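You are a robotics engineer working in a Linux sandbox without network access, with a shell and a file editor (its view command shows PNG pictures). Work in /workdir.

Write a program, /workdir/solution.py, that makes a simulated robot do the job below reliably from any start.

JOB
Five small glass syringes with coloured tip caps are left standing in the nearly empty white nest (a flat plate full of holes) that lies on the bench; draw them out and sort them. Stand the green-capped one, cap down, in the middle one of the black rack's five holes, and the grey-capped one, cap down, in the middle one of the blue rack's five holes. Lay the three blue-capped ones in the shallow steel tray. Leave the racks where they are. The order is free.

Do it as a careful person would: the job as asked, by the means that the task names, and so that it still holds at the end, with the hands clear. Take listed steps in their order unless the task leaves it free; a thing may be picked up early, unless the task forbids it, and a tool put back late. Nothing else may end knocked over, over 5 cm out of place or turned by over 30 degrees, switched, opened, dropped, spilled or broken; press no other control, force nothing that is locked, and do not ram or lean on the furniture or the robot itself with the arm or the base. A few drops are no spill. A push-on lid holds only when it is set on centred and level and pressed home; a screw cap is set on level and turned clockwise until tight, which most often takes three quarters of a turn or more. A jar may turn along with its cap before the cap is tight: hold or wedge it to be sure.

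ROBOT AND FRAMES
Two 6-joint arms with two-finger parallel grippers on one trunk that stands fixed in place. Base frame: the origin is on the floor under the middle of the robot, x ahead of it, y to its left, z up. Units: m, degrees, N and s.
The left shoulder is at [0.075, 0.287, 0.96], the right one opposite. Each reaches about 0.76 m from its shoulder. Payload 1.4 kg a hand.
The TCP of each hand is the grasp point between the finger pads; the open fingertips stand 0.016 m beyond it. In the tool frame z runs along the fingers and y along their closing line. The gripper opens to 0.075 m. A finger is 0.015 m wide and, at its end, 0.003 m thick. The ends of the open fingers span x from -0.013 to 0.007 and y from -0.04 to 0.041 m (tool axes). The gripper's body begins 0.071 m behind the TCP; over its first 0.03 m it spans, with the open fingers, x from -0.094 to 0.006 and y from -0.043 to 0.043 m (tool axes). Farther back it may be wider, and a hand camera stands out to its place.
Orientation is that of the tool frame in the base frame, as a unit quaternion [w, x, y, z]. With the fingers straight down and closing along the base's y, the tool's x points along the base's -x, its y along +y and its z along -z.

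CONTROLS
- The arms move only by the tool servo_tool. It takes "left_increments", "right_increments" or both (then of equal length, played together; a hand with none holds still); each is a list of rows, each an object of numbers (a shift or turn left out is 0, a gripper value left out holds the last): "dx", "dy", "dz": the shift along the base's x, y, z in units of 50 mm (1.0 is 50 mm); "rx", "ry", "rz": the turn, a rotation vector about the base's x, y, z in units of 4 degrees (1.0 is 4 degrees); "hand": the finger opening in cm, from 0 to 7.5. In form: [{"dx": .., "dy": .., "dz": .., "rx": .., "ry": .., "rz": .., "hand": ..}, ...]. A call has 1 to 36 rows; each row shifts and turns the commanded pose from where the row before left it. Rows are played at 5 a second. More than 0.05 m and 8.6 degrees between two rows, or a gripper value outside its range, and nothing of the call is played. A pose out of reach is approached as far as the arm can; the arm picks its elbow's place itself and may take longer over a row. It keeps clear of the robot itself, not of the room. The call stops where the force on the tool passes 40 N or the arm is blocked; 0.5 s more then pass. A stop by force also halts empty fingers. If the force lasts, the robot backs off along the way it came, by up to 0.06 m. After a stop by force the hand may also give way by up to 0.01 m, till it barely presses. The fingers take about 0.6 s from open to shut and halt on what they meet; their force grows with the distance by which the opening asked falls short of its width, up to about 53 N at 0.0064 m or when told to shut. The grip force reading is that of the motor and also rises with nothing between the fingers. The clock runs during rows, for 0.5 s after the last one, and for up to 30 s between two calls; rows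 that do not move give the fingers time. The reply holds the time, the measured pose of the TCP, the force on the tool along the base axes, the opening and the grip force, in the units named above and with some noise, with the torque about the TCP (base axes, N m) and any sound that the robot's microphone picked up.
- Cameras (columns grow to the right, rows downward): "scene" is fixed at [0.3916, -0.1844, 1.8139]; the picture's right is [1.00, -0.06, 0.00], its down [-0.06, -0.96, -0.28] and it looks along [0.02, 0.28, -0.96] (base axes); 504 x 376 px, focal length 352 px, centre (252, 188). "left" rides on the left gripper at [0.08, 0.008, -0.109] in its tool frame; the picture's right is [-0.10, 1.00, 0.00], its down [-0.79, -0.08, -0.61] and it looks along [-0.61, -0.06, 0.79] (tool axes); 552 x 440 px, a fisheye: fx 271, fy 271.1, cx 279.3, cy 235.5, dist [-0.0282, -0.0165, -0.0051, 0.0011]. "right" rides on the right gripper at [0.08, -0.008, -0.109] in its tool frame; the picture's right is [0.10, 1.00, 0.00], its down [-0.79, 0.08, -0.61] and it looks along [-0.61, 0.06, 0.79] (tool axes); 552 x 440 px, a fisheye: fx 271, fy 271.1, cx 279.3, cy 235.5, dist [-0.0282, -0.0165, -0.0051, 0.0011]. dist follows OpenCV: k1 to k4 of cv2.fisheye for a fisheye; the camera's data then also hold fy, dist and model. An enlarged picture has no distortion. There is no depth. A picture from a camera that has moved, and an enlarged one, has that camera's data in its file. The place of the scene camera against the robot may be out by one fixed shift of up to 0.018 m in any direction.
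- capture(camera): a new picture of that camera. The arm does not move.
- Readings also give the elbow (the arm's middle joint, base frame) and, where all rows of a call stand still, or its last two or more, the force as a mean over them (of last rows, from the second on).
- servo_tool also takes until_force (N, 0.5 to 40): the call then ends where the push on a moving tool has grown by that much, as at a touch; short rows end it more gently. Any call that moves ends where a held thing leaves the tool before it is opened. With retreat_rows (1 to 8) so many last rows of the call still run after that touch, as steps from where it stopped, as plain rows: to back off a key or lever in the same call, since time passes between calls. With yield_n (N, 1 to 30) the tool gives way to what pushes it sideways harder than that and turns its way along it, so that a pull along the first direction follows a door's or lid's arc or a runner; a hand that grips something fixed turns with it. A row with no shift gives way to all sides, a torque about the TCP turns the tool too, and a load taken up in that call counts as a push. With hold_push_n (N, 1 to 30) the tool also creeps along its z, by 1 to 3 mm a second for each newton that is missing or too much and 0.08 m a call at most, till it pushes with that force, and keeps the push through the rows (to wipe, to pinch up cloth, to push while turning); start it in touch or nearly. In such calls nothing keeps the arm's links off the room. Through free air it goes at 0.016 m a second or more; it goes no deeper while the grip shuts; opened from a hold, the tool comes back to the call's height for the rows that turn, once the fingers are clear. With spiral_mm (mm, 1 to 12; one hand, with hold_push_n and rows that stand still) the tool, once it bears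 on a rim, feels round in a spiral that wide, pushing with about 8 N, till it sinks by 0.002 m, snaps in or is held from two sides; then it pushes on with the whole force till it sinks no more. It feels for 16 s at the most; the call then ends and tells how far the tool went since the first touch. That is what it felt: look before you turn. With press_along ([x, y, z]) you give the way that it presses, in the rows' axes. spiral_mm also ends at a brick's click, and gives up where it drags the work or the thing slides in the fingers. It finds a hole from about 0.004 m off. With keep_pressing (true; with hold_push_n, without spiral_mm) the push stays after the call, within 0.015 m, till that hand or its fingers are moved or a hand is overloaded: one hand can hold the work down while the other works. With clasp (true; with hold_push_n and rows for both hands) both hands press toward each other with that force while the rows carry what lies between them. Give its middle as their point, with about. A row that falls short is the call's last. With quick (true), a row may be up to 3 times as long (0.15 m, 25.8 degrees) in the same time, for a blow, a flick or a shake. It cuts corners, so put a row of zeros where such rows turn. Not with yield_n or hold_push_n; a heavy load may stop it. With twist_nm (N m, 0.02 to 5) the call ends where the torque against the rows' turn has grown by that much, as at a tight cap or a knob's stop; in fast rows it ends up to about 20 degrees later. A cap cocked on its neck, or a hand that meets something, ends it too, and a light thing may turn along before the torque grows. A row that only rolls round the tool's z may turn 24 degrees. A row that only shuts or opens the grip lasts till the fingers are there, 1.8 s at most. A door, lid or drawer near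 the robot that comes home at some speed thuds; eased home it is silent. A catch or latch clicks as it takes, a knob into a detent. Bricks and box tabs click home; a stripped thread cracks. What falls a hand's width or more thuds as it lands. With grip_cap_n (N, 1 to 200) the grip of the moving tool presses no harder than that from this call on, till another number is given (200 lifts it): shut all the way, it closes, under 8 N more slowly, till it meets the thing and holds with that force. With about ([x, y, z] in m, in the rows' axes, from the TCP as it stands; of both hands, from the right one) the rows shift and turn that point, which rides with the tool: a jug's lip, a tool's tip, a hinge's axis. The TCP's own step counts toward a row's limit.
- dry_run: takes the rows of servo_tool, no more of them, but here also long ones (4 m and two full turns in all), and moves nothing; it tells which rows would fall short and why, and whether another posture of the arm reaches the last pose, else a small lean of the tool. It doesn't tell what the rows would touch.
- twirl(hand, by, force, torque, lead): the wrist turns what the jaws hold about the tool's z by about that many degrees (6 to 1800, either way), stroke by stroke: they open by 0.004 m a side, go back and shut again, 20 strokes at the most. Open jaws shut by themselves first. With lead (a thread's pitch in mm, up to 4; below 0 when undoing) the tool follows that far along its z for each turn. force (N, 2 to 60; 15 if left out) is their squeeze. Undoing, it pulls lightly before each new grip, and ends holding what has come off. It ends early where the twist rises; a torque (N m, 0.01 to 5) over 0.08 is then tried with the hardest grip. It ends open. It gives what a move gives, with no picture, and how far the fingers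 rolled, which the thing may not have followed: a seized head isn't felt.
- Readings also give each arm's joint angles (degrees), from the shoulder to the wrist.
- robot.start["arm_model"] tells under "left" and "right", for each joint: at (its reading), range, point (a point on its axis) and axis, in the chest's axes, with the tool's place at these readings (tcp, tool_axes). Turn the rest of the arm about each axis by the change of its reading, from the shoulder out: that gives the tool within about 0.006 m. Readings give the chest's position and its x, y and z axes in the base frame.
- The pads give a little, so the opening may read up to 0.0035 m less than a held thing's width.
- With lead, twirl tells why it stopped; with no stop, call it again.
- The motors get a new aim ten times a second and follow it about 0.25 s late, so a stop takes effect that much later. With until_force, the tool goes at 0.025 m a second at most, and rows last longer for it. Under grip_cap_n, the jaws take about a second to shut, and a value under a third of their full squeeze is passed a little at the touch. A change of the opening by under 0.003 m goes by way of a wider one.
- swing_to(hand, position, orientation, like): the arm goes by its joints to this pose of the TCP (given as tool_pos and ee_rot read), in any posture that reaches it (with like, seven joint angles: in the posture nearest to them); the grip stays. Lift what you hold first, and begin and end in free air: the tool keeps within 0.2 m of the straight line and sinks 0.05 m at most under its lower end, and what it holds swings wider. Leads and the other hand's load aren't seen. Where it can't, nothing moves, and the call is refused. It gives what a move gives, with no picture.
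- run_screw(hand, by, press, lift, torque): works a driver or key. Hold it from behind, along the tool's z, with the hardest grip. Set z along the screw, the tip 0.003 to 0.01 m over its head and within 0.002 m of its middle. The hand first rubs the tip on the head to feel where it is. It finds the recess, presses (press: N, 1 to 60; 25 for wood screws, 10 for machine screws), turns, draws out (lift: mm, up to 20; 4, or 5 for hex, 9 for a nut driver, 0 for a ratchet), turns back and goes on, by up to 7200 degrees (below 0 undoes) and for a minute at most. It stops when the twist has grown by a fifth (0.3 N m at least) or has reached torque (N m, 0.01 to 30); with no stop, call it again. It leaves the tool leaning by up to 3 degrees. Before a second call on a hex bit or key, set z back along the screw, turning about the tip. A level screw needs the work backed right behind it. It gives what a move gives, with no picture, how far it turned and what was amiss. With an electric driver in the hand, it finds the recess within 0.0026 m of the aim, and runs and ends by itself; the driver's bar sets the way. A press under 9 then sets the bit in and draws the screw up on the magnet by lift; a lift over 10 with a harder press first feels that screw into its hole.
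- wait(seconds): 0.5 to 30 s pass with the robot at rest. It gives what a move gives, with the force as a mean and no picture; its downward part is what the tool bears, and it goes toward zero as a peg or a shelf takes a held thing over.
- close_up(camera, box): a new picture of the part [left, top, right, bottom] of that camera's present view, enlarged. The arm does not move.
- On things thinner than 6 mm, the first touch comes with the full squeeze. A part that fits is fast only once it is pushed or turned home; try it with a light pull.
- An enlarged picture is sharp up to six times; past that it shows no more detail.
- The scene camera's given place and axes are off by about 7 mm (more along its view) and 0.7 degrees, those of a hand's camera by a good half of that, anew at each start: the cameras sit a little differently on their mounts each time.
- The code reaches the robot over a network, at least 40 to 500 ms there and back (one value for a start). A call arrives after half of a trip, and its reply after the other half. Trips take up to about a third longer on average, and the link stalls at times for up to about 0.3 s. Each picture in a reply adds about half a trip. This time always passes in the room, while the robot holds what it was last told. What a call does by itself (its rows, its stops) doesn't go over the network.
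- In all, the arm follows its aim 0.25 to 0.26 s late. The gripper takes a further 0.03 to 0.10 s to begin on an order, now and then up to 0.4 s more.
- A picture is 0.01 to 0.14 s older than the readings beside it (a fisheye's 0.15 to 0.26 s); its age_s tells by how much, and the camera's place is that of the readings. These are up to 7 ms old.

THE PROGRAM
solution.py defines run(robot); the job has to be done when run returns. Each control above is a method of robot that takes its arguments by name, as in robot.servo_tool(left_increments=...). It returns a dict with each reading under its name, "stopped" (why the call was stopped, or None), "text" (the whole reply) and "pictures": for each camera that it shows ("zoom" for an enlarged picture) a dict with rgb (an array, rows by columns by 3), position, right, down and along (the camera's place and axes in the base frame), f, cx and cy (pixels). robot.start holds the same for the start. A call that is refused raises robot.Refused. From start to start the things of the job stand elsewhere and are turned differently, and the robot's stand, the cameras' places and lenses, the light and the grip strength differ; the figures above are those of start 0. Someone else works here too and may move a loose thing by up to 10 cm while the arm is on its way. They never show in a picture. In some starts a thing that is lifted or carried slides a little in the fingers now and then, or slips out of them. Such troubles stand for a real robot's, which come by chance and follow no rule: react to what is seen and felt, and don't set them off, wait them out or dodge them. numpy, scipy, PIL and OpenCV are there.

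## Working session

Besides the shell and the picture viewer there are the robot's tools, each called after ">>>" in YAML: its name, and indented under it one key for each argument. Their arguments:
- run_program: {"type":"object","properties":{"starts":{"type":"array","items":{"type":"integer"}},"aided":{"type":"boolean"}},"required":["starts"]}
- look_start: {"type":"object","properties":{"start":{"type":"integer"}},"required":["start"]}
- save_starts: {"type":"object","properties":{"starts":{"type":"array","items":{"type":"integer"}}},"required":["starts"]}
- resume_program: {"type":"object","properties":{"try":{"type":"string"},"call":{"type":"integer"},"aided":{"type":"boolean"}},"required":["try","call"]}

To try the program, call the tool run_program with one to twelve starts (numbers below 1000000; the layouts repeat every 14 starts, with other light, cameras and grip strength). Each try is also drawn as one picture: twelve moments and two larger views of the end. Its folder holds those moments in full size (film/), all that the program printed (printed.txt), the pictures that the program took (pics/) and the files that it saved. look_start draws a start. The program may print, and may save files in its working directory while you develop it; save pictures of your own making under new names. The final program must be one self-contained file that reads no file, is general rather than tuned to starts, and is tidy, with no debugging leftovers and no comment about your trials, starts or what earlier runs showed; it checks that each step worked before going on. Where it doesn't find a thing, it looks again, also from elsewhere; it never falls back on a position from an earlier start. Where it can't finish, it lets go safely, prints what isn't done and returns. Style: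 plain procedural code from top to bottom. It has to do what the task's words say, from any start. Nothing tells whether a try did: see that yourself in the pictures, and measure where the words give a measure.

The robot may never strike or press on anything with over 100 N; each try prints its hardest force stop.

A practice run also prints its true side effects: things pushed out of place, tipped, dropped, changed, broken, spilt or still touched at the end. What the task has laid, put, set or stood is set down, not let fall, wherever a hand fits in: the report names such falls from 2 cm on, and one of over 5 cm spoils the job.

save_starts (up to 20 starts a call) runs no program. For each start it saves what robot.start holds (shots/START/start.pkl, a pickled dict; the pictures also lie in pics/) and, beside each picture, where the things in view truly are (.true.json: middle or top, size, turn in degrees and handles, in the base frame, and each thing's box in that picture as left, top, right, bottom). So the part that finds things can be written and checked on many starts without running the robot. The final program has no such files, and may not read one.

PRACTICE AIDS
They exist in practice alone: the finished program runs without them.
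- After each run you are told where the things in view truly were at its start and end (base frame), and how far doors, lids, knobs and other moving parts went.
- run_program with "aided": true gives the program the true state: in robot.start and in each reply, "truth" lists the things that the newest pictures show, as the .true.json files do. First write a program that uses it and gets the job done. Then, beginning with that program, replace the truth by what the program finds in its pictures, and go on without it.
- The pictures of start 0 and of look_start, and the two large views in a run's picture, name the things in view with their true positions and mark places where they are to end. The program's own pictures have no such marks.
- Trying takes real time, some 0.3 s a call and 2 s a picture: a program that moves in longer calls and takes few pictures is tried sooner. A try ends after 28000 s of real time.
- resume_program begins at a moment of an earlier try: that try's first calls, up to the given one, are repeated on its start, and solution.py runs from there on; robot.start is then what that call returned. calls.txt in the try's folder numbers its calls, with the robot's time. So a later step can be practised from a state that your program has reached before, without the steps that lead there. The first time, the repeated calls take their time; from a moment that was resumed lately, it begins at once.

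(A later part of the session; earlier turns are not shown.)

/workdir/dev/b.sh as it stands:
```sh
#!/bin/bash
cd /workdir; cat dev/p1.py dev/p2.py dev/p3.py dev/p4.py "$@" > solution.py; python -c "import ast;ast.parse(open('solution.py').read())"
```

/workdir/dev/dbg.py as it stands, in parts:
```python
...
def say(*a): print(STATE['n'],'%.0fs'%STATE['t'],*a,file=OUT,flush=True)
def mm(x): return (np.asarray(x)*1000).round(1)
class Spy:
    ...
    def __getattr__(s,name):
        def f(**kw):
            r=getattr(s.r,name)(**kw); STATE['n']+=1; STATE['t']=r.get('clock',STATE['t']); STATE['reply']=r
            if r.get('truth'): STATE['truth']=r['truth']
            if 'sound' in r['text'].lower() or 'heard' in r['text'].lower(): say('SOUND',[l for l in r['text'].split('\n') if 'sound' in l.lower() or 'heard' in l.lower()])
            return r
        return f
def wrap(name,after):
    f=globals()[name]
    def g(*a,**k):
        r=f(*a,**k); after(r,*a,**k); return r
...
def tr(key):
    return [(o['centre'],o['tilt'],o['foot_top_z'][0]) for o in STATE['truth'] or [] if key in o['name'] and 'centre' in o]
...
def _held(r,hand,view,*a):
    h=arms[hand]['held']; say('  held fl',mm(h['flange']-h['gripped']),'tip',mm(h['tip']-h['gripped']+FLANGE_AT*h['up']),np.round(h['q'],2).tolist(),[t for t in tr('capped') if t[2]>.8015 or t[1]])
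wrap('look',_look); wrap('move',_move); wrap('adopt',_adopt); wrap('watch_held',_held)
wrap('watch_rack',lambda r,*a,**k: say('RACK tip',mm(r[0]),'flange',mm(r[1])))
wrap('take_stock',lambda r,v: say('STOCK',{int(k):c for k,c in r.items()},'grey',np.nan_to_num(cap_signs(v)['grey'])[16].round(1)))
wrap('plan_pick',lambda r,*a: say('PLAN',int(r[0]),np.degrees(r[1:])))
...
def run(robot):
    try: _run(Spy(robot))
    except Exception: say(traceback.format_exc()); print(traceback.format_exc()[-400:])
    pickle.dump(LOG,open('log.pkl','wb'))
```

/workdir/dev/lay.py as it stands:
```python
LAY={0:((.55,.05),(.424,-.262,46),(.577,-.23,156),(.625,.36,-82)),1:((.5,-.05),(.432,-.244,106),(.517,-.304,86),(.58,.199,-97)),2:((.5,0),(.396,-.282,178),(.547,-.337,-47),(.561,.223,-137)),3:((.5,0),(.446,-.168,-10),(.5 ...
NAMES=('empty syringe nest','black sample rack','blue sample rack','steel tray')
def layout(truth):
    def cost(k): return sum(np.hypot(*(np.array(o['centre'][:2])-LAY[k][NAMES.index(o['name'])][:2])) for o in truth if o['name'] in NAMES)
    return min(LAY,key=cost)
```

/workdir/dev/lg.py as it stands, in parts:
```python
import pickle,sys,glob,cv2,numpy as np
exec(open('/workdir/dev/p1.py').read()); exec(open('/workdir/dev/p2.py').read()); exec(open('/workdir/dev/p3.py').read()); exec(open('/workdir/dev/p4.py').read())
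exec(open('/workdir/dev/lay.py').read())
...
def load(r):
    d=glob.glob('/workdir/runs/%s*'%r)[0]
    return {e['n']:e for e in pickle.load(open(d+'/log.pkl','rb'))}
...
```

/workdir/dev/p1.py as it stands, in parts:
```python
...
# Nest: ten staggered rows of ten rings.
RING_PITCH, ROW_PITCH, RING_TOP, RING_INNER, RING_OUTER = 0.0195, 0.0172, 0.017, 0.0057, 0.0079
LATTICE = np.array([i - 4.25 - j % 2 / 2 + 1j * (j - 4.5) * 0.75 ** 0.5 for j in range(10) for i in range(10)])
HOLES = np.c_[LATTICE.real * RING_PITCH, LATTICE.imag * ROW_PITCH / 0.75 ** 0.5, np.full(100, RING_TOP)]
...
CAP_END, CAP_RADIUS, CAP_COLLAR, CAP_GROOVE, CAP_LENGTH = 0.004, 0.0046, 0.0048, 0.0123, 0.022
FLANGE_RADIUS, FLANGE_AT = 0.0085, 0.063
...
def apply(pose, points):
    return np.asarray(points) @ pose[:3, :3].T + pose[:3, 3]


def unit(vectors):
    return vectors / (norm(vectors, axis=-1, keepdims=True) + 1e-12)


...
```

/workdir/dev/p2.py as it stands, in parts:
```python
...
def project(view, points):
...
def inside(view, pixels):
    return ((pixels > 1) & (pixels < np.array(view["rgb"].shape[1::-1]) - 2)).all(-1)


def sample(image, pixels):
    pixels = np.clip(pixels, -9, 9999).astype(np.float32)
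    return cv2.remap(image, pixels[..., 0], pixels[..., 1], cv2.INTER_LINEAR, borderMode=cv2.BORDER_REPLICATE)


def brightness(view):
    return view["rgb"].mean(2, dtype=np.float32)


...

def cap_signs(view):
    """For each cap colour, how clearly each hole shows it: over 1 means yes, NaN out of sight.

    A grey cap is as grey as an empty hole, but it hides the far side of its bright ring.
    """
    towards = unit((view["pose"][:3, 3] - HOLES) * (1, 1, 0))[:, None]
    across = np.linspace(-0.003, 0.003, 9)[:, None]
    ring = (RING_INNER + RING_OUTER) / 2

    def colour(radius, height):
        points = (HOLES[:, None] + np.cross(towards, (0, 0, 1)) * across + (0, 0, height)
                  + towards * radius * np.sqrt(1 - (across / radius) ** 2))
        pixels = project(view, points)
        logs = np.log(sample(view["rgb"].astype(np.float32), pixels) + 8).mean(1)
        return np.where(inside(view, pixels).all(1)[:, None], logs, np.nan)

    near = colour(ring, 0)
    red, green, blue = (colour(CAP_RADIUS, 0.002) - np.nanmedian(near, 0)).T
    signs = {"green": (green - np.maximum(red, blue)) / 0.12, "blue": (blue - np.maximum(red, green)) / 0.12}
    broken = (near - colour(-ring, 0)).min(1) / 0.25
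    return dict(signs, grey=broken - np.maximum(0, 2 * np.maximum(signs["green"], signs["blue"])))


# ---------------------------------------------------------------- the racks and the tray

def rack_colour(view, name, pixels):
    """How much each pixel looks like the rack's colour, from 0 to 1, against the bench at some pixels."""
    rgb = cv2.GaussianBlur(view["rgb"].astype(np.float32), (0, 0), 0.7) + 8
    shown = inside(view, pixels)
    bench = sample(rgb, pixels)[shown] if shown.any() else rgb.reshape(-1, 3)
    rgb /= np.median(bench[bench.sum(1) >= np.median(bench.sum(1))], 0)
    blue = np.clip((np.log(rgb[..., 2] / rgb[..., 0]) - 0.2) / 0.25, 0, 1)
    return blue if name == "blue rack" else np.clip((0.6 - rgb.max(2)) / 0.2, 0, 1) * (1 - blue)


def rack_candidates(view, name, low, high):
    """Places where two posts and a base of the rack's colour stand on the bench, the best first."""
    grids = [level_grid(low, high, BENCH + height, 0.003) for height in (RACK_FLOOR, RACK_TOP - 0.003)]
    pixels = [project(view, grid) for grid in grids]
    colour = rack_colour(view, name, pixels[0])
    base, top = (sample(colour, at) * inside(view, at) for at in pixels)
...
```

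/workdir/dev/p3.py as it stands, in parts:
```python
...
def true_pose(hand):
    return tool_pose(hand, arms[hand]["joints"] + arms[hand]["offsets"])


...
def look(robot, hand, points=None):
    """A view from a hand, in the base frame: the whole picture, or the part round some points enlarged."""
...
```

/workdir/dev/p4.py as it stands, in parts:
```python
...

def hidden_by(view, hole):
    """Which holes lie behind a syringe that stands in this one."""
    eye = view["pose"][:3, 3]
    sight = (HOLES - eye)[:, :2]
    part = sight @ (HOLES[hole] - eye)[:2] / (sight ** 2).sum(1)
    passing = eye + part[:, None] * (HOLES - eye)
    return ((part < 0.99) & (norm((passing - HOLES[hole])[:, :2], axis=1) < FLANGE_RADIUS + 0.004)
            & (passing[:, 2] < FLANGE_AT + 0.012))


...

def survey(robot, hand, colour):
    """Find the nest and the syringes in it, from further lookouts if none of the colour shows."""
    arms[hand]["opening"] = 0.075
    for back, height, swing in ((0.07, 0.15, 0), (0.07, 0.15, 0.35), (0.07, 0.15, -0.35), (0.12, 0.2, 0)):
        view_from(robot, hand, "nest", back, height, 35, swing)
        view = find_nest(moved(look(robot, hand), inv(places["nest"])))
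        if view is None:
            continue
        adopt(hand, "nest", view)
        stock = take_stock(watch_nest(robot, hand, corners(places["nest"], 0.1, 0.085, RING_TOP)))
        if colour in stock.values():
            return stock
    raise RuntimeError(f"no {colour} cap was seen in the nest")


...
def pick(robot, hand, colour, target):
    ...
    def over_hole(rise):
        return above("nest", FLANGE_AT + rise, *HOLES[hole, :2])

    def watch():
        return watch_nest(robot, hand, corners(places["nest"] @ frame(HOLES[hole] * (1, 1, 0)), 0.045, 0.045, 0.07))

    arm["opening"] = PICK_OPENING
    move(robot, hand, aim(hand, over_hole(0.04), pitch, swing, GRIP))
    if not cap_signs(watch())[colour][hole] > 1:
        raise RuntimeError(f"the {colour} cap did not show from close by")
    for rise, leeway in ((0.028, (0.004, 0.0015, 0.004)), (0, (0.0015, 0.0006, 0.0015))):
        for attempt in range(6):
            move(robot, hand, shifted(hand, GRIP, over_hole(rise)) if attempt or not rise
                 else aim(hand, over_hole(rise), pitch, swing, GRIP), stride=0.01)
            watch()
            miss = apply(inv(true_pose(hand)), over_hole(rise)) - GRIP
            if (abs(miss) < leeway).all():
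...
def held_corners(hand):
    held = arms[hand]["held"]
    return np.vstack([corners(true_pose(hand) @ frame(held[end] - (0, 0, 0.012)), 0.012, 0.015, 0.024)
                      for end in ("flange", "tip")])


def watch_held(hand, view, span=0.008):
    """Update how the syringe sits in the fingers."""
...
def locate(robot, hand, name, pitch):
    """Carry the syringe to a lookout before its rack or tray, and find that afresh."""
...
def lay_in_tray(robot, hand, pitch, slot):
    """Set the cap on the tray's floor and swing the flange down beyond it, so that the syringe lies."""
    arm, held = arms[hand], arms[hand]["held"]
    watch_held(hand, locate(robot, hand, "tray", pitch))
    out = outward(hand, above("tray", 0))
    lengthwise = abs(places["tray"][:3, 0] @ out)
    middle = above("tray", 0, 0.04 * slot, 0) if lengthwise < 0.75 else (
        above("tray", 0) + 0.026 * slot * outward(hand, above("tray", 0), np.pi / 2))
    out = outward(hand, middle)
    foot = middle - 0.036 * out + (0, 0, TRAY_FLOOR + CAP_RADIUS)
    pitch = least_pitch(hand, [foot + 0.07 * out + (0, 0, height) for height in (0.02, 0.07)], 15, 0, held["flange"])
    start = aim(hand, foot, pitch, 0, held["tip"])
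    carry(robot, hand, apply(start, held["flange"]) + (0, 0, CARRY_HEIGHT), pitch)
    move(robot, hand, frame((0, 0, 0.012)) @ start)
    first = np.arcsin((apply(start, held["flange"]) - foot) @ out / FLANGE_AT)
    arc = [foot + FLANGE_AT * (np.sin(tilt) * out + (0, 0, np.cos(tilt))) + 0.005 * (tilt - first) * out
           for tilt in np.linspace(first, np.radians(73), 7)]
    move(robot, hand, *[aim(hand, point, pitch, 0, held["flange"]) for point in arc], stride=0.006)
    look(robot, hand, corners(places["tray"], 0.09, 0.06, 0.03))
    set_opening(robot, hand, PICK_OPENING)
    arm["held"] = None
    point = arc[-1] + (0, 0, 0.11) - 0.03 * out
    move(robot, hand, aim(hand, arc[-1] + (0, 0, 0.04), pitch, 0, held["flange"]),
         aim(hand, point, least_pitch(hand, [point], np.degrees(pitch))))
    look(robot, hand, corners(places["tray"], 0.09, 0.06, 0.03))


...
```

```bash
cd /workdir; python - <<'E'
import re
s=open('dev/p2.py').read()
a=s.index('def cap_signs(view):'); b=s.index('# ---------------------------------------------------------------- the racks and the tray')
s=s[:a]+'''def cap_signs(view):
    """How clearly each hole shows a green and a blue cap: over 1 means yes, NaN out of sight."""
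    towards = unit((view["pose"][:3, 3] - HOLES) * (1, 1, 0))[:, None]
    across = np.linspace(-0.003, 0.003, 9)[:, None]

    def colour(radius, height):
        points = (HOLES[:, None] + np.cross(towards, (0, 0, 1)) * across + (0, 0, height)
                  + towards * radius * np.sqrt(1 - (across / radius) ** 2))
        pixels = project(view, points)
        logs = np.log(sample(view["rgb"].astype(np.float32), pixels) + 8).mean(1)
        return np.where(inside(view, pixels).all(1)[:, None], logs, np.nan)

    red, green, blue = (colour(CAP_RADIUS, 0.002) - np.nanmedian(colour(RING_MIDDLE, 0), 0)).T
    return {"green": (green - np.maximum(red, blue)) / 0.12, "blue": (blue - np.maximum(red, green)) / 0.12}


def take_stock(view):
    """The colour of the cap in each hole that holds a syringe.

    A grey cap is as grey as an empty hole, but its barrel breaks up the bright rings behind it.
    """
    stock = {hole: colour for colour, signs in cap_signs(view).items() for hole in np.nonzero(signs > 1)[0]}
    eye, angles = view["pose"][:3, 3], np.radians(np.arange(0, 360, 15))
    rims = HOLES[:, None] + RING_MIDDLE * np.c_[np.cos(angles), np.sin(angles), 0 * angles]
    pixels = project(view, rims)
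    tone = np.log(sample(cv2.GaussianBlur(brightness(view), (0, 0), 0.7), pixels) + 8)
    neighbours = (norm(HOLES[:, None] - HOLES, axis=2) + ~inside(view, pixels).all(1)).argsort(1)[:, :13]
    broken = abs(np.median(tone[neighbours], 1) - tone)
    sight = rims.reshape(-1, 3) - eye
    part = (HOLES - eye)[:, :2] @ sight[:, :2].T / (sight[:, :2] ** 2).sum(1)
    passing = eye + part[..., None] * sight
    beside, height = norm((passing - HOLES[:, None])[..., :2], axis=2) + (part > 1), passing[..., 2]
    covered = (beside < 0.005) & (height < FLANGE_AT)
    shaded = (beside < np.where(height > 0.052, 0.011, 0.0075)) & (height < FLANGE_AT + 0.012)
    while True:
        free = inside(view, pixels) & (broken < 1) & ~shaded[list(stock)].any(0).reshape(broken.shape)
        evidence = covered @ ((np.minimum(broken, 0.25) - 0.08) * free).ravel() * (free.mean(1) > 0.7)
        if evidence.max() < 2.2:
            return stock
        stock[evidence.argmax()] = "grey"


'''+s[b:]
s=s.replace('(RING_INNER + RING_OUTER) / 2','RING_MIDDLE')
open('dev/p2.py','w').write(s)
s=open('dev/p1.py').read()
s=s.replace('RING_PITCH, ROW_PITCH, RING_TOP, RING_INNER, RING_OUTER = 0.0195, 0.0172, 0.017, 0.0057, 0.0079','RING_PITCH, ROW_PITCH, RING_TOP = 0.0195, 0.0172, 0.017\nRING_INNER, RING_MIDDLE, RING_OUTER = 0.0057, 0.0068, 0.0079')
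open('dev/p1.py','w').write(s)
s=open('dev/p4.py').read()
a=s.index('def hidden_by'); b=s.index('def survey')
s=s[:a]+s[b:]
s=s.replace('if not cap_signs(watch())[colour][hole] > 1:','if take_stock(watch()).get(hole) != colour:')
open('dev/p4.py','w').write(s)
s=open('dev/dbg.py').read()
s=s.replace(",'grey',np.nan_to_num(cap_signs(v)['grey'])[16].round(1))",")")
s=s.replace("np.round(h['q'],2).tolist()","[round(float(x),2) for x in h['q']]")
open('dev/dbg.py','w').write(s)
E
cat > dev/t22.py <<'E'
__name__='x'
exec(open('/workdir/dev/lg.py').read())
views=pickle.load(open('/workdir/dev/nv2.pkl','rb'))
for k,v in views.items():
    if v is not None: print(k,{int(h):c[:3] for h,c in sorted(take_stock(v).items())})
E
python dev/t22.py; dev/b.sh dev/dbg.py; cat runs/013_start1/calls.txt | sed -n 40,46p | cut -c1-150
```

```text
('right', 1, 'Az') {3: 'gre', 17: 'gre', 63: 'blu', 66: 'blu', 75: 'blu'}
('right', 1, 'C') {3: 'gre', 63: 'blu', 66: 'blu', 75: 'blu'}
('right', 10, 'Az') {3: 'gre', 63: 'blu', 66: 'blu', 75: 'blu'}
('right', 10, 'C') {3: 'gre', 63: 'blu', 66: 'blu', 75: 'blu'}
('right', 11, 'Az') {3: 'gre', 27: 'gre', 63: 'blu', 66: 'blu', 75: 'blu'}
('right', 11, 'C') {3: 'gre', 63: 'blu', 66: 'blu', 75: 'blu'}
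('right', 13, 'Az') {3: 'gre', 27: 'gre', 63: 'blu', 66: 'blu', 75: 'blu'}
('right', 13, 'C') {3: 'gre', 63: 'blu', 66: 'blu', 75: 'blu'}
('right', 4, 'Az') {3: 'gre', 63: 'blu', 66: 'blu', 75: 'blu'}
('right', 4, 'C') {3: 'gre', 63: 'blu', 66: 'blu', 75: 'blu'}
('right', 7, 'Az') {3: 'gre', 63: 'blu', 66: 'blu', 75: 'blu'}
('right', 7, 'C') {3: 'gre', 63: 'blu', 66: 'blu', 75: 'blu'}
('right', 8, 'Az') {3: 'gre', 63: 'blu', 66: 'blu', 75: 'blu'}
('right', 8, 'C') {3: 'gre', 63: 'blu', 66: 'blu', 75: 'blu'}
('left', 1, 'Az') {3: 'gre', 16: 'gre', 63: 'blu', 75: 'blu'}
('left', 1, 'C') {3: 'gre', 16: 'gre', 63: 'blu', 75: 'blu'}
('left', 10, 'Az') {3: 'gre', 16: 'gre', 63: 'blu', 66: 'blu', 75: 'blu'}
('left', 10, 'C') {3: 'gre', 16: 'gre', 63: 'blu', 66: 'blu', 75: 'blu'}
('left', 11, 'Az') {3: 'gre', 16: 'gre', 63: 'blu', 66: 'blu', 75: 'blu'}
('left', 11, 'C') {3: 'gre', 34: 'gre', 63: 'blu', 66: 'blu', 75: 'blu'}
('left', 13, 'Az') {3: 'gre', 16: 'gre', 63: 'blu', 75: 'blu'}
('left', 13, 'C') {3: 'gre', 16: 'gre', 63: 'blu', 75: 'blu'}
('left', 4, 'Az') {3: 'gre', 16: 'gre', 63: 'blu', 75: 'blu'}
('left', 4, 'C') {3: 'gre', 16: 'gre', 63: 'blu', 75: 'blu'}
('left', 7, 'Az') {3: 'gre', 16: 'gre', 63: 'blu', 75: 'blu'}
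('left', 7, 'C') {3: 'gre', 16: 'gre', 63: 'blu', 75: 'blu'}
('left', 8, 'Az') {3: 'gre', 16: 'gre', 63: 'blu', 75: 'blu'}
('left', 8, 'C') {3: 'gre', 16: 'gre', 63: 'blu', 75: 'blu'}
('r013', 11, '') {3: 'gre', 63: 'blu', 66: 'blu', 75: 'blu'}
('r013', 13, '') {3: 'gre', 63: 'blu', 66: 'blu', 75: 'blu'}
('r013', 15, '') {3: 'gre', 63: 'blu', 66: 'blu', 75: 'blu'}
('r013', 17, '') {3: 'gre', 7: 'gre', 25: 'gre', 57: 'gre', 63: 'blu', 66: 'blu', 75: 'blu'}
('r013', 45, '') {16: 'gre', 63: 'blu', 66: 'blu', 75: 'blu'}
('r013', 48, '') {16: 'gre', 63: 'blu', 66: 'blu', 75: 'blu'}
('r013', 50, '') {16: 'gre', 66: 'blu', 75: 'blu'}
40 65.7 s close_up
41 68.0 s servo_tool
42 69.6 s servo_tool
43 72.1 s servo_tool
44 72.3 s capture
45 73.9 s close_up
46 76.9 s servo_tool
```

>>> run_program:
  starts: [1]
  aided: true

```text
start 1: the program ran to its end; ended at 271 s after 175 calls; force stops 0; side effects: none; picture: runs/014_start1/film.png
truly, at the start (base frame, m): green capped syringe middle [0.475, -0.128, 0.832], turned -90.0 degrees; black sample rack hole 3 top [0.432, -0.244, 0.805], turned 106.0 degrees; grey capped syringe middle [0.525, -0.111, 0.832], turned -90.0 degrees; blue sample rack hole 3 top [0.517, -0.304, 0.805], turned 86.0 degrees; blue capped syringe middle [0.475, -0.024, 0.832], turned -90.0 degrees; steel tray middle [0.58, 0.199, 0.809], turned -97.0 degrees; blue capped syringe middle [0.505, -0.007, 0.832], turned -90.0 degrees; blue capped syringe middle [0.535, -0.024, 0.832], turned -90.0 degrees; black sample rack middle [0.432, -0.244, 0.817], turned 106.0 degrees; empty syringe nest middle [0.5, -0.05, 0.808], turned -90.0 degrees; blue sample rack middle [0.517, -0.304, 0.817], turned 86.0 degrees
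truly, at the end (base frame, m): green capped syringe middle [0.432, -0.244, 0.837], turned -105.0 degrees; black sample rack hole 3 top [0.432, -0.244, 0.805], turned 106.0 degrees; grey capped syringe middle [0.518, -0.304, 0.837], turned -113.0 degrees; blue sample rack hole 3 top [0.517, -0.304, 0.805], turned 86.0 degrees; blue capped syringe middle [0.581, 0.197, 0.81], turned -98.0 degrees; steel tray middle [0.58, 0.199, 0.809], turned -97.0 degrees; blue capped syringe middle [0.587, 0.237, 0.81], turned -98.0 degrees; blue capped syringe middle [0.573, 0.159, 0.81], turned -103.0 degrees; black sample rack middle [0.432, -0.244, 0.817], turned 106.0 degrees; blue sample rack middle [0.517, -0.304, 0.817], turned 86.0 degrees
truly, parts that move: green start button slides from 0 (shut) to 4 (open) mm: -0 at the start, -0 to -0 on the way, -0 at the end; row lifter switch turns from -45 (shut) to 45 (open) degrees: 45 at the start, 45 to 45 on the way, 45 at the end; red emergency stop button slides from 0 (shut) to 7 (open) mm: 0 at the start, 0 to 0 on the way, 0 at the end; nest stops switch turns from -45 (shut) to 45 (open) degrees: -45 at the start, -45 to -45 on the way, -45 at the end
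```

```bash
cd /workdir
cp solution.py dev/ok014.py; sed -n '50,400p' runs/014_start1/trace.txt | grep -v adopt | cut -c1-170 | head -130
```

```text
39 63s   move r goal [ 420.5 -249.8  898.9] err [0.1 0.8 1.4] dq [0.08, -0.09, -0.26, 0.35, 0.1, 0.03] w 0.0154
40 63s   held fl [-0. -0. -0.] tip [-0.4 -0.3  0.3] [0.76, 0.73] [([0.433, -0.244, 0.873], 0, 0.841)]
40 63s RACK tip [ 0.  -1.1 41. ] flange [ -0.1  -0.4 104. ]
41 65s   move r goal [ 420.3 -249.6  898.9] err [-0.8  0.6  0.3] dq [0.07, -0.07, -0.04, 0.24, 0.07, 0.06] w 0.0154
42 65s   held fl [-0. -0. -0.] tip [-0.3 -0.2  0.2] [0.76, 0.72] [([0.432, -0.244, 0.872], 0, 0.84)]
42 65s RACK tip [ 0.2  0.  39.8] flange [ -0.    0.6 102.8]
43 67s   move r goal [ 420.5 -249.3  886.9] err [-0.4  0.5 -2.8] dq [0.07, 0.52, -0.06, 0.01, 0.04, -0.05] w 0.0154
44 67s   held fl [-0. -0. -0.] tip [-0.4 -0.2  0.3] [0.82, 0.67] [([0.432, -0.244, 0.858], 0, 0.826)]
44 67s RACK tip [ 0.2 -0.1 25.6] flange [-0.1  0.1 88.6]
45 69s   move r goal [ 421.  -248.8  872.5] err [-0.3  0.1 -1.3] dq [-0.01, 0.02, 0.35, -0.48, 0.05, -0.02] w 0.0154
46 69s   held fl [-0. -0. -0.] tip [-0.2 -0.2  0.1] [0.86, 0.61] [([0.433, -0.244, 0.845], 0, 0.813)]
46 69s RACK tip [ 0.1 -0.6 12.3] flange [-0.2 -0.8 75.3]
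47 71s   move r goal [ 420.7 -248.8  864.9] err [-0.3 -0.5  0.2] dq [-0.11, -0.15, 0.17, -0.13, 0.11, -0.08] w 0.0154
48 71s   held fl [-0. -0. -0.] tip [ 3.2 -0.3 -2.3] [0.85, 0.48] [([0.432, -0.244, 0.838], 0, 0.806)]
48 71s RACK tip [0.6 4.2 6.1] flange [-0.2  0.  69. ]
49 73s GRIP 0.026 0.0267 0.1
50 73s   held fl [0.6 0.4 0.9] tip [ 2.4 -0.3 -0.3] [0.62, 0.51] [([0.432, -0.244, 0.837], 0, 0.805)]
50 73s RACK tip [0.3 2.6 4.7] flange [ 0.2  0.1 67.7]
51 76s   move r goal [ 421.1 -249.   899.7] err [ 0.8 -0.4  2.9] dq [-0.1, -0.5, 0.05, -0.12, 0.06, -0.01] w 0.0267
52 78s   move r goal [ 424.1 -248.4  945. ] err [1.7 0.7 0.9] dq [-0.03, 0.1, -0.2, -0.22, 0.16, 0.22] w 0.0267
53 80s   move r goal [430.3 -89.8 950. ] err [-1.  -0.9 -2.6] dq [0.06, 0.24, 0.09, 0.22, -0.22, -0.1] w 0.0748
55 80s STOCK {63: 'blue', 66: 'blue', 75: 'blue', 16: 'grey'}
55 80s PLAN 16 [33.  0.]
56 85s   move r goal [ 511.9 -114.6  900. ] err [ 1.4 -0.2  0.2] dq [-0.21, -0.08, 0.23, -0.59, 0.35, 0.16] w 0.0422
57 85s STOCK {63: 'blue', 66: 'blue', 75: 'blue', 16: 'grey'}
58 88s   move r goal [ 512.1 -115.8  888. ] err [-2.5  0.1 -1.7] dq [0.08, -0.02, 0.25, 0.24, 0.13, -0.03] w 0.0263
60 90s   move r goal [ 511.8 -115.1  860. ] err [-0.9  0.6  0.6] dq [0.1, -0.08, -0.09, 0.31, 0.0, 0.08] w 0.0263
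62 93s GRIP 0 0.015 14.2
64 96s   move r goal [ 511.2 -115.3  894. ] err [0.2 0.7 0.1] dq [0.09, 0.22, -0.43, 0.38, -0.03, -0.06] w 0.015
65 98s   move r goal [ 511.1 -115.1  941. ] err [ 0.5 -0.4  1.5] dq [-0.11, 0.11, -0.54, 0.53, 0.16, -0.17] w 0.015
66 98s   held fl [0. 0. 0.] tip [-0.7 -0.6  0.5] [0.8, 0.78] [([0.432, -0.244, 0.837], 0, 0.805), ([0.526, -0.11, 0.914], 1, 0.882)]
67 101s   move r goal [ 475.8 -293.2  941. ] err [-0.4  1.  -0.5] dq [0.32, -0.13, 0.31, -0.28, -0.46, 0.03] w 0.015
70 105s   move r goal [ 506.  -306.4  941. ] err [-1.3  0.6 -1.9] dq [0.14, -0.27, 0.83, -0.64, -0.2, 0.06] w 0.015
71 106s   move r goal [ 504.3 -306.   909. ] err [ 0.1  0.1 -0.7] dq [0.02, 0.12, -0.01, -0.05, -0.05, 0.1] w 0.015
72 106s   held fl [-0. -0. -0.] tip [-0.8 -0.3  0.5] [0.67, 0.77] [([0.432, -0.244, 0.837], 0, 0.805), ([0.517, -0.304, 0.882], 1, 0.85)]
72 106s RACK tip [ 0.3 -1.  50. ] flange [  0.5   0.8 113. ]
73 108s   move r goal [ 504.  -306.2  897.9] err [1.  0.1 0.6] dq [-0.03, 0.1, -0.23, 0.03, 0.13, -0.06] w 0.015
74 108s   held fl [-0. -0. -0.] tip [-0.7 -0.5  0.4] [0.7, 0.78] [([0.432, -0.244, 0.837], 0, 0.805), ([0.518, -0.304, 0.871], 1, 0.839)]
74 108s RACK tip [ 0.1 -1.6 39.1] flange [  0.4   0.  102.1]
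75 110s   move r goal [ 503.8 -305.9  898. ] err [ 0.3 -0.1  2. ] dq [-0.06, -0.27, 0.01, -0.03, 0.13, -0.05] w 0.015
76 110s   held fl [-0. -0. -0.] tip [-0.7 -0.4  0.4] [0.69, 0.78] [([0.432, -0.244, 0.837], 0, 0.805), ([0.517, -0.304, 0.873], 1, 0.84)]
76 110s RACK tip [ 0.1 -0.8 40.2] flange [  0.3   0.9 103.2]
77 112s   move r goal [ 503.6 -306.1  886.9] err [-0.5  0.1 -0.8] dq [-0.04, 0.14, -0.11, 0.24, 0.16, -0.06] w 0.015
78 112s   held fl [-0. -0. -0.] tip [-0.9 -0.4  0.5] [0.72, 0.74] [([0.432, -0.244, 0.837], 0, 0.805), ([0.517, -0.304, 0.86], 1, 0.828)]
78 112s RACK tip [-0.1 -0.3 27.8] flange [ 0.2  1.5 90.7]
79 115s   move r goal [ 505.8 -306.3  874.7] err [-0.8  0.3  0.2] dq [-0.03, -0.25, 0.37, -0.22, 0.18, -0.04] w 0.015
80 115s   held fl [-0. -0. -0.] tip [-0.8 -0.3  0.5] [0.76, 0.66] [([0.432, -0.244, 0.837], 0, 0.805), ([0.518, -0.304, 0.848], 1, 0.816)]
80 115s RACK tip [ 0.  -1.6 15.7] flange [ 0.2  0.2 78.7]
81 117s   move r goal [ 505.7 -306.5  864.9] err [-0.3  0.7 -0.1] dq [0.02, 0.14, -0.32, 0.49, 0.18, -0.02] w 0.015
82 117s   held fl [-0. -0. -0.] tip [ 0.9 -0.5 -0.6] [0.83, 0.51] [([0.432, -0.244, 0.837], 0, 0.805), ([0.518, -0.304, 0.838], 1, 0.806)]
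82 117s RACK tip [-0.2  0.4  5.9] flange [ 0.2 -0.1 68.9]
83 119s GRIP 0.026 0.0263 0.0
84 119s   held fl [ 0.2 -0.4  0.4] tip [-0.6 -0.3  0.8] [0.63, 0.52] [([0.432, -0.244, 0.837], 0, 0.805), ([0.518, -0.304, 0.837], 0, 0.805)]
84 119s RACK tip [-0.1 -1.3  4.8] flange [-0.3  0.  67.8]
85 122s   move r goal [ 505.8 -306.   899.2] err [ 1.3 -0.5  1. ] dq [-0.14, 0.11, -0.36, 0.11, 0.21, 0.01] w 0.0263
86 123s   move r goal [ 509.1 -306.2  945. ] err [0.3 0.2 0.6] dq [0.05, -0.01, -0.12, 0.08, -0.02, -0.12] w 0.0263
87 127s   move r goal [ 223.  -462.9  999.9] err [-1.1 -0.4  1.2] dq [-0.32, -0.41, 0.08, -0.03, 0.03, 0.13] w 0.0263
88 133s   move l goal [374.   41.7 930. ] err [-0.9 -1.7 -3.9] dq [-0.16, 0.64, -0.06, -0.1, -0.32, 0.3] w 0.0399
89 133s CAL left [ 6.3  2.5 15.4]
90 135s   move l goal [435.8  -9.2 950. ] err [-1.2  2.4 -0.8] dq [0.17, -0.22, 0.35, 0.24, -0.03, -0.27] w 0.075
92 135s STOCK {63: 'blue', 75: 'blue'}
92 135s PLAN 63 [40.  0.]
93 139s   move l goal [478.8 -23.5 899.7] err [-1.5  0.3 -2.4] dq [-0.08, 0.26, -0.15, 0.49, 0.04, -0.03] w 0.0259
94 139s STOCK {63: 'blue', 75: 'blue'}
95 142s   move l goal [478.7 -24.1 887.7] err [ 1.5 -1.   3.1] dq [-0.05, 0.01, -0.62, 0.35, 0.23, -0.11] w 0.0259
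97 145s   move l goal [478.9 -24.3 859.6] err [-0.7 -0.5  1.4] dq [-0.08, -0.14, -0.14, 0.32, 0.01, -0.1] w 0.0259
99 147s   move l goal [478.6 -24.8 859.6] err [ 2.4 -2.   2.6] dq [0.03, -0.03, -0.16, -0.62, -0.13, 0.01] w 0.0259
101 149s   move l goal [478.5 -25.1 859.6] err [-2.1  1.7 -3.3] dq [0.05, 0.02, 0.51, -0.04, -0.14, -0.02] w 0.0259
103 151s   move l goal [478.4 -25.1 859.6] err [-0.8  1.1 -1.4] dq [0.09, -0.07, 0.4, -0.2, -0.14, -0.01] w 0.0259
105 153s   move l goal [478.7 -25.1 859.6] err [0.2 0.1 0.4] dq [0.03, -0.09, 0.12, -0.17, -0.04, 0.02] w 0.0259
107 156s GRIP 0 0.0155 14.0
109 159s   move l goal [479.3 -25.8 895.8] err [ 0.9 -0.8  0.9] dq [-0.03, -0.05, 0.07, -0.41, 0.06, -0.0] w 0.0155
110 161s   move l goal [479.2 -25.8 942.9] err [ 1.4  0.3 -1. ] dq [0.15, 0.07, 0.24, -0.53, -0.17, 0.31] w 0.0155
111 161s   held fl [-0.  0. -0.] tip [-1.1  0.1  0.9] [0.88, 0.7] [([0.432, -0.244, 0.837], 0, 0.805), ([0.518, -0.304, 0.837], 0, 0.805), ([0.476, -0.025, 0.913], 1, 0.8
112 164s   move l goal [543.9 213.1 942.9] err [1.7 0.5 2.7] dq [0.13, 0.28, -1.07, 0.86, -0.15, 0.07] w 0.0155
113 164s   held fl [ 5.  -0.   5.7] tip [-2.  -0.5 11.1] [0.63, 0.47] [([0.432, -0.244, 0.837], 0, 0.805), ([0.518, -0.304, 0.837], 0, 0.805), ([0.54, 0.213, 0.919], 1, 0
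114 168s   move l goal [553.8 208.1 956.1] err [0.2 0.2 0.3] dq [0.04, -0.06, 0.06, -0.09, -0.06, 0.0] w 0.0155
115 170s   move l goal [553.8 208.1 886.1] err [0.6 0.6 1.5] dq [0.1, -0.15, -0.04, -0.02, -0.02, -0.12] w 0.0155
116 175s   move l goal [609.4 197.  830.2] err [ 4.  -2.6  4. ] dq [-0.15, -0.26, -0.12, -0.79, -0.08, -0.25] w 0.0154
118 177s GRIP 0.026 0.0262 0.1
119 179s   move l goal [579.9 202.5 934.5] err [-1.6  1.7 -3.3] dq [0.09, 0.56, -0.46, 0.77, 0.22, -0.1] w 0.0262
121 182s   move l goal [450.   -9.1 950. ] err [-2.3  0.6 -0.9] dq [0.14, 0.07, -0.15, 0.72, -0.83, 0.31] w 0.0752
123 182s STOCK {75: 'blue'}
123 182s PLAN 75 [40.  0.]
124 187s   move l goal [507.   -7.3 899.7] err [-1.2  0.2 -0.6] dq [-0.18, -0.24, 0.55, -0.35, 0.56, -0.53] w 0.0424
125 187s STOCK {75: 'blue'}
126 190s   move l goal [507.8  -7.  887.7] err [-1.2  1.5 -2.1] dq [0.06, 0.08, 0.11, 0.33, -0.04, 0.1] w 0.0271
128 192s   move l goal [507.9  -7.4 859.7] err [-1.6  0.4  0.4] dq [-0.0, -0.2, 0.11, 0.34, -0.22, 0.16] w 0.0262
130 195s   move l goal [507.1  -8.5 859.7] err [ 0.3  0.4 -1.6] dq [0.07, 0.14, 0.14, -0.26, -0.07, 0.08] w 0.0262
132 197s   move l goal [506.8  -9.1 859.7] err [ 1.4 -0.3  0.7] dq [0.08, 0.17, -0.41, 0.14, -0.1, 0.05] w 0.0262
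134 200s GRIP 0 0.0155 13.8
136 203s   move l goal [506.7 -10.7 895.4] err [ 0.4  0.6 -1.4] dq [0.1, -0.13, 0.69, -0.85, -0.12, 0.09] w 0.0155
137 204s   move l goal [507.5  -9.5 942.4] err [ 1.3  0.6 -0.7] dq [0.15, 0.09, 0.07, -0.27, -0.09, 0.08] w 0.0155
138 204s   held fl [ 0.1 -0.   0.1] tip [-0.1  2.1  0.2] [0.79, 0.75] [([0.432, -0.244, 0.837], 0, 0.805), ([0.518, -0.304, 0.837], 0, 0.805), ([0.581, 0.197, 0.81], 86, 
139 208s   move l goal [549.1 208.3 942.5] err [-2.4  0.7  0.6] dq [0.07, -0.4, 0.32, 0.31, -0.14, 0.09] w 0.0155
140 208s   held fl [ 4.9 -0.   5.9] tip [-0.7  1.8 10.1] [0.57, 0.47] [([0.432, -0.244, 0.837], 0, 0.805), ([0.518, -0.304, 0.837], 0, 0.805), ([0.581, 0.197, 0.81], 86, 
141 212s   move l goal [559.4 243.7 955.6] err [ 0.8 -2.6 -1. ] dq [-0.27, -0.12, 0.51, -0.71, -0.03, -0.04] w 0.0155
142 214s   move l goal [559.4 243.7 885.6] err [ 0.3 -0.5  1.3] dq [-0.08, 0.08, -0.45, 0.42, 0.09, -0.0] w 0.0155
143 219s   move l goal [615.7 239.1 829.8] err [ 7.  -0.8  7.9] dq [-0.02, -0.19, -0.99, -0.52, 0.08, -0.05] w 0.0151
145 221s GRIP 0.026 0.0266 0.0
146 223s   move l goal [585.9 242.4 934.5] err [-2.2  0.3 -4.1] dq [-0.01, -0.02, 0.83, -0.17, 0.04, 0.05] w 0.0266
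148 227s   move l goal [449.   -9.7 950. ] err [-1.8 -0.3 -2. ] dq [0.08, 0.33, -0.3, 0.62, -0.7, -0.01] w 0.0749
150 227s STOCK {66: 'blue'}
150 227s PLAN 66 [40.  0.]
151 231s   move l goal [536.  -24.3 899.7] err [ 2.   0.9 -2. ] dq [0.08, 0.46, -0.38, 0.01, 0.41, -0.21] w 0.0452
152 231s STOCK {66: 'blue'}
153 234s   move l goal [536.  -24.3 887.7] err [-1.9  2.4 -4.8] dq [0.1, 0.17, 0.4, 0.23, -0.09, 0.15] w 0.027
155 236s   move l goal [536.1 -24.6 887.7] err [ 0.1 -0.8  2.3] dq [-0.07, -0.31, 0.2, -0.27, -0.0, 0.09] w 0.027
157 239s   move l goal [535.5 -25.8 859.7] err [0.1 1.  0.9] dq [0.1, -0.12, -0.06, 0.27, -0.07, -0.0] w 0.027
159 241s   move l goal [535.6 -26.  859.7] err [0.4 0.3 0.1] dq [0.05, 0.18, -0.42, 0.42, -0.01, 0.0] w 0.027
161 244s GRIP 0 0.016 13.7
163 247s   move l goal [535.4 -25.5 894.7] err [ 0.7  0.2 -1.1] dq [0.02, -0.11, 0.6, -0.81, 0.1, 0.04] w 0.016
164 248s   move l goal [535.3 -25.5 941.6] err [ 1.7 -0.1  6.1] dq [0.08, -0.05, -1.08, 0.65, 0.0, 0.11] w 0.016
165 248s   held fl [ 0.1 -0.   0.1] tip [-0.5  0.9  0.6] [0.65, 0.75] [([0.432, -0.244, 0.837], 0, 0.805), ([0.518, -0.304, 0.837], 0, 0.805), ([0.581, 0.197, 0.81], 86, 
166 252s   move l goal [549.9 208.6 941.8] err [-1.1  1.7 -2.4] dq [0.03, -0.01, 0.44, -0.17, 0.38, 0.17] w 0.016
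167 252s   held fl [-0.2 -0.2 -0.3] tip [-0.4  0.7 -0.2] [0.54, 0.53] [([0.432, -0.244, 0.837], 0, 0.805), ([0.518, -0.304, 0.837], 0, 0.805), ([0.581, 0.197, 0.81], 86, 
168 256s   move l goal [555.6 168.1 946.2] err [-0.1 -1.  -0.3] dq [-0.14, -0.06, 0.19, -0.2, 0.23, -0.47] w 0.016
169 258s   move l goal [555.6 168.1 876.2] err [ 1.6 -0.4 -0.2] dq [0.02, 0.38, -0.6, 0.14, -0.08, 0.18] w 0.016
170 262s   move l goal [603.6 156.4 821.7] err [ 2.9 -1.   6. ] dq [-0.01, -0.26, -0.68, 0.16, -0.03, -0.16] w 0.0159
172 264s GRIP 0.026 0.0265 0.0
173 266s   move l goal [578.4 162.8 934.5] err [-2.8  0.7 -4.6] dq [-0.04, 0.05, 0.75, 0.08, 0.02, 0.26] w 0.0265
175 271s   move l goal [223.  463.1 999.9] err [ 0.9 -0.5  0.2] dq [-0.21, -0.47, 0.34, -0.44, 0.1, -0.59] w 0.0265
```

View /workdir/runs/014_start1/film.png

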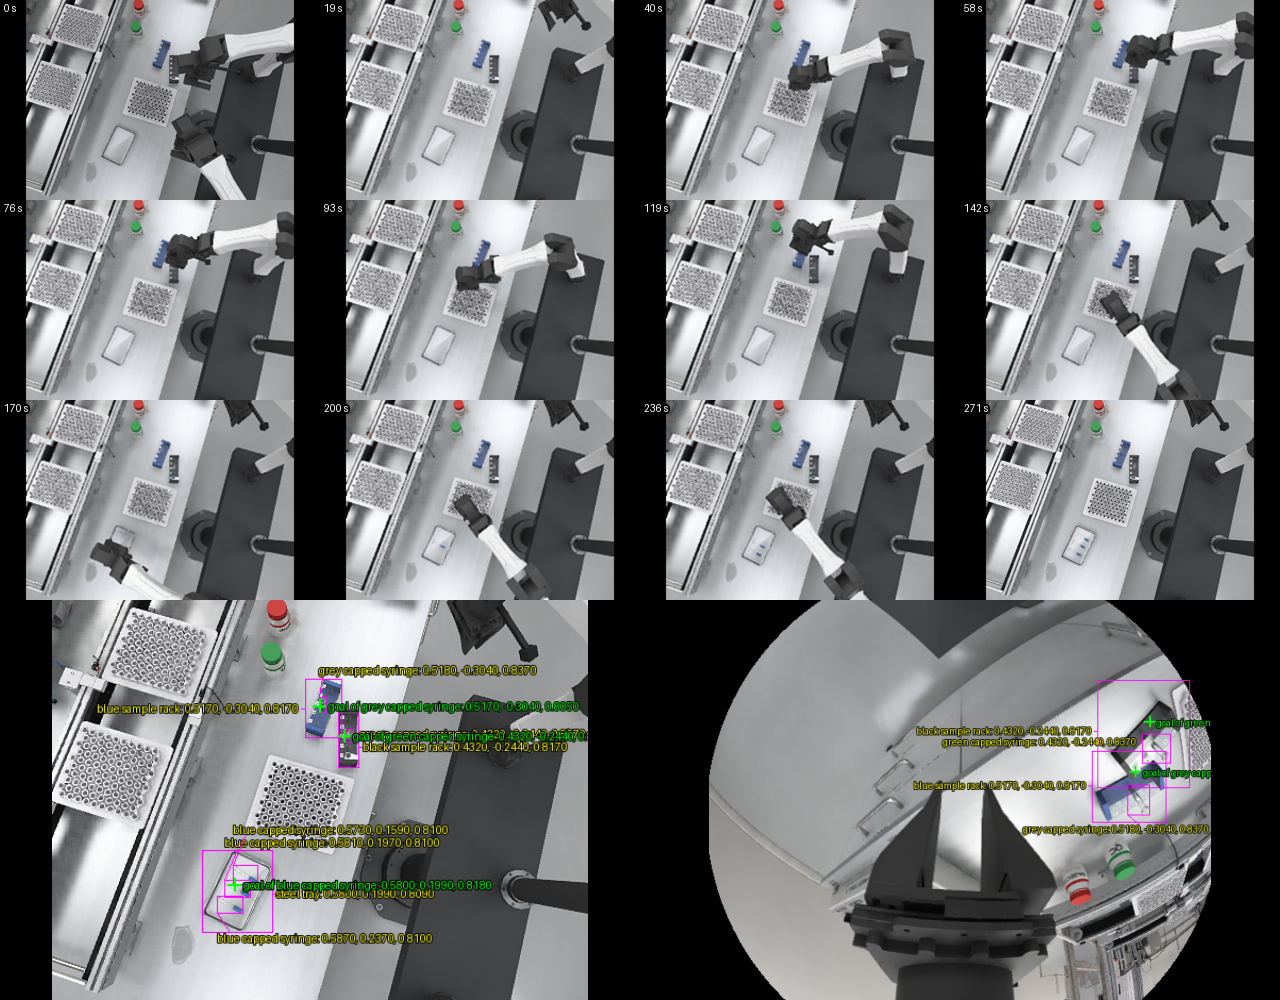

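```bash
cd /workdir; python dev/lg.py 014 3 460 111 113 117 138 140 144 167 171 174; python - <<'E'
__name__='x'
exec(open('/workdir/dev/lg.py').read())
L=load('014')
for n in (117,120,144,147,171,174):
    print(n,[(o['centre'],o['tilt'],o['foot_top_z']) for o in L[n]['truth'] if 'blue capped' in o['name'] and o['centre'][1]>.1])
E
```

```text
117 [([0.585, 0.2, 0.824], 60, [0.797, 0.85])]
120 [([0.581, 0.197, 0.81], 86, [0.796, 0.824])]
144 [([0.581, 0.197, 0.81], 86, [0.796, 0.824]), ([0.594, 0.24, 0.825], 56, [0.798, 0.853])]
147 [([0.581, 0.197, 0.81], 86, [0.796, 0.824]), ([0.587, 0.237, 0.81], 86, [0.796, 0.824])]
171 [([0.581, 0.197, 0.81], 86, [0.796, 0.824]), ([0.587, 0.237, 0.81], 86, [0.796, 0.824]), ([0.578, 0.161, 0.82], 67, [0.797, 0.844])]
174 [([0.581, 0.197, 0.81], 86, [0.796, 0.824]), ([0.587, 0.237, 0.81], 86, [0.796, 0.824]), ([0.573, 0.159, 0.81], 86, [0.796, 0.824])]
```

View /workdir/pics/a.png

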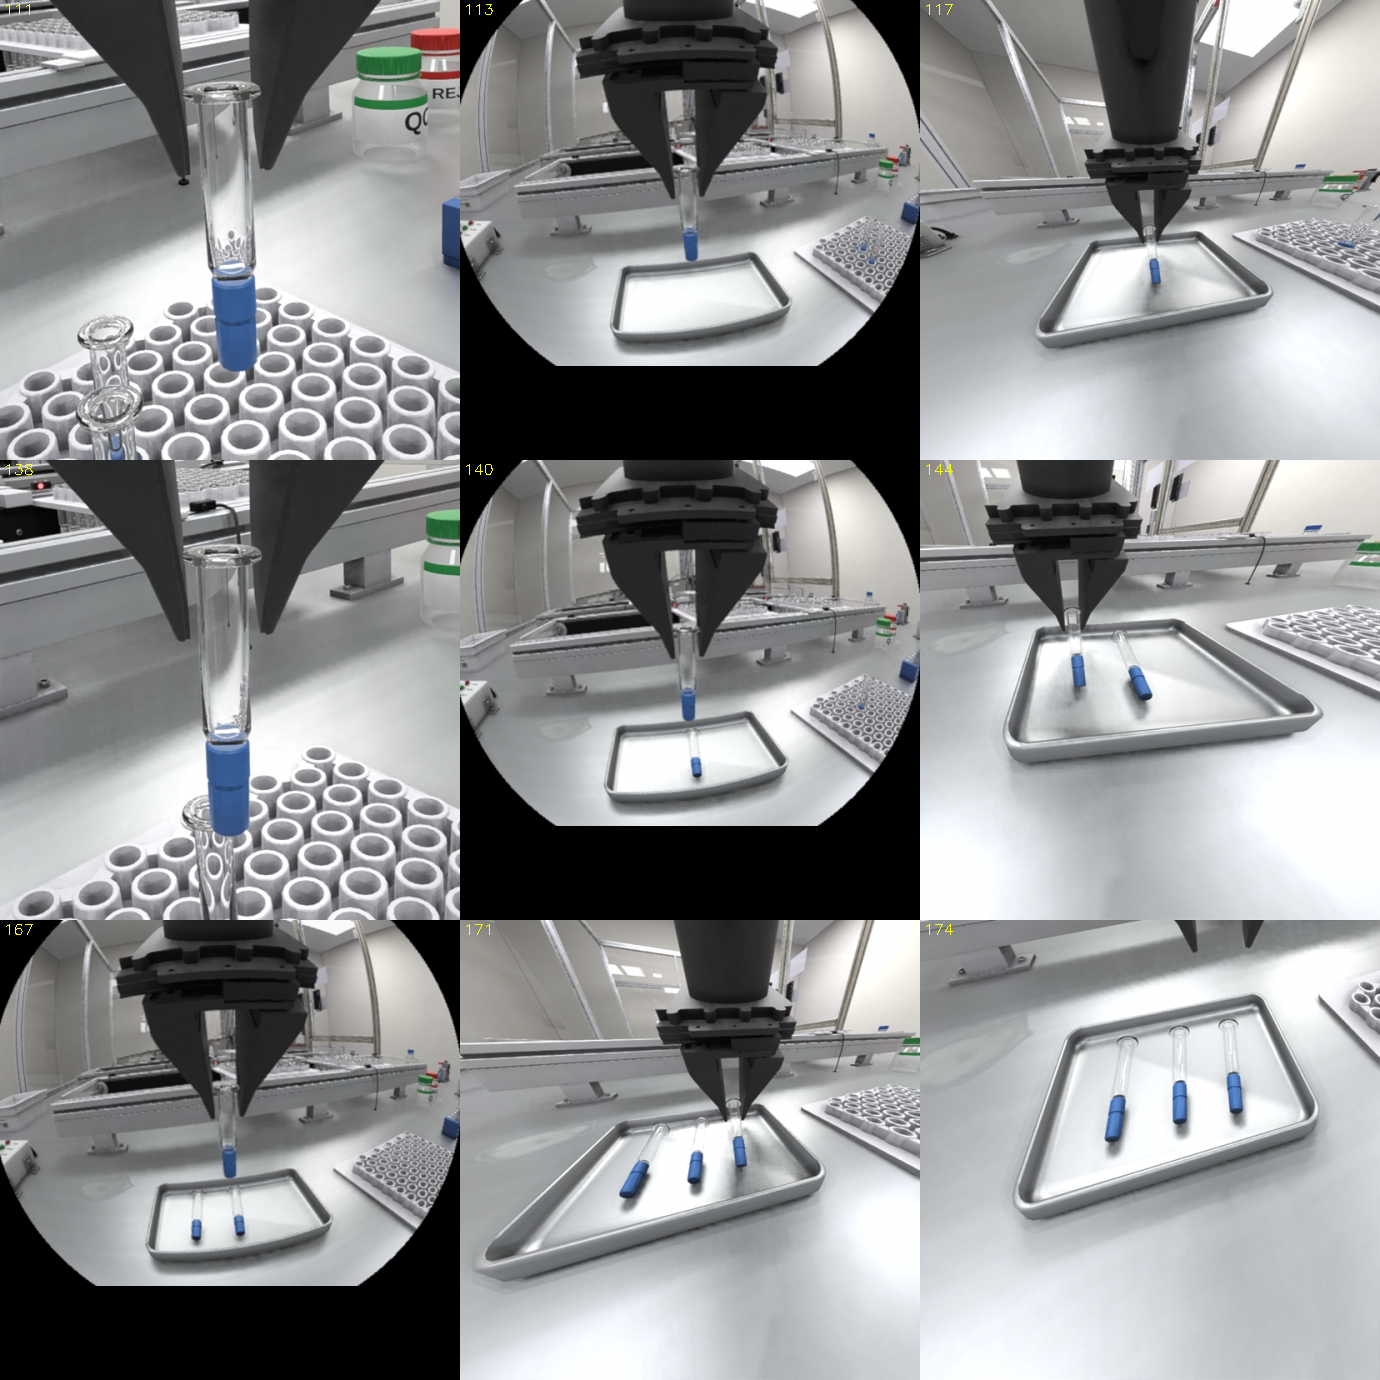

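```bash
cd /workdir; python - <<'E'
s=open('dev/p4.py').read()
s=s.replace('''    watch_held(hand, locate(robot, hand, "tray", pitch))
''','''    locate(robot, hand, "tray", pitch)
    watch_held(hand, look(robot, hand, held_corners(hand)))
''')
open('dev/p4.py','w').write(s)
s=open('dev/dbg.py').read()
s=s.replace('''            if r.get('truth'): STATE['truth']=r['truth']
''','''            if r.get('truth'):
                STATE['truth']=r['truth']
                for o in r['truth']:
                    if 'centre' in o and any(k in o['name'] for k in ('sample rack','steel tray','empty syringe nest','sample pot')):
                        old=SEEN.get(o['name']); SEEN[o['name']]=np.array(o['centre'])
                        if old is not None and norm(old-o['centre'])>.0025: say('MOVED',o['name'],mm(o['centre']-old))
''').replace("LOG=[];","LOG=[]; SEEN={};")
s=s.replace("[t for t in tr('capped') if t[2]>.8015 or t[1]])","[t for t in tr('capped') if norm(t[0]-apply(true_pose(hand),h['flange']/2+h['tip']/2))<.03])")
s=s.replace("print(traceback.format_exc()[-400:])","print(traceback.format_exc()[-100:])")
open('dev/dbg.py','w').write(s)
E
dev/b.sh dev/dbg.py
```

```text
(no output)
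```

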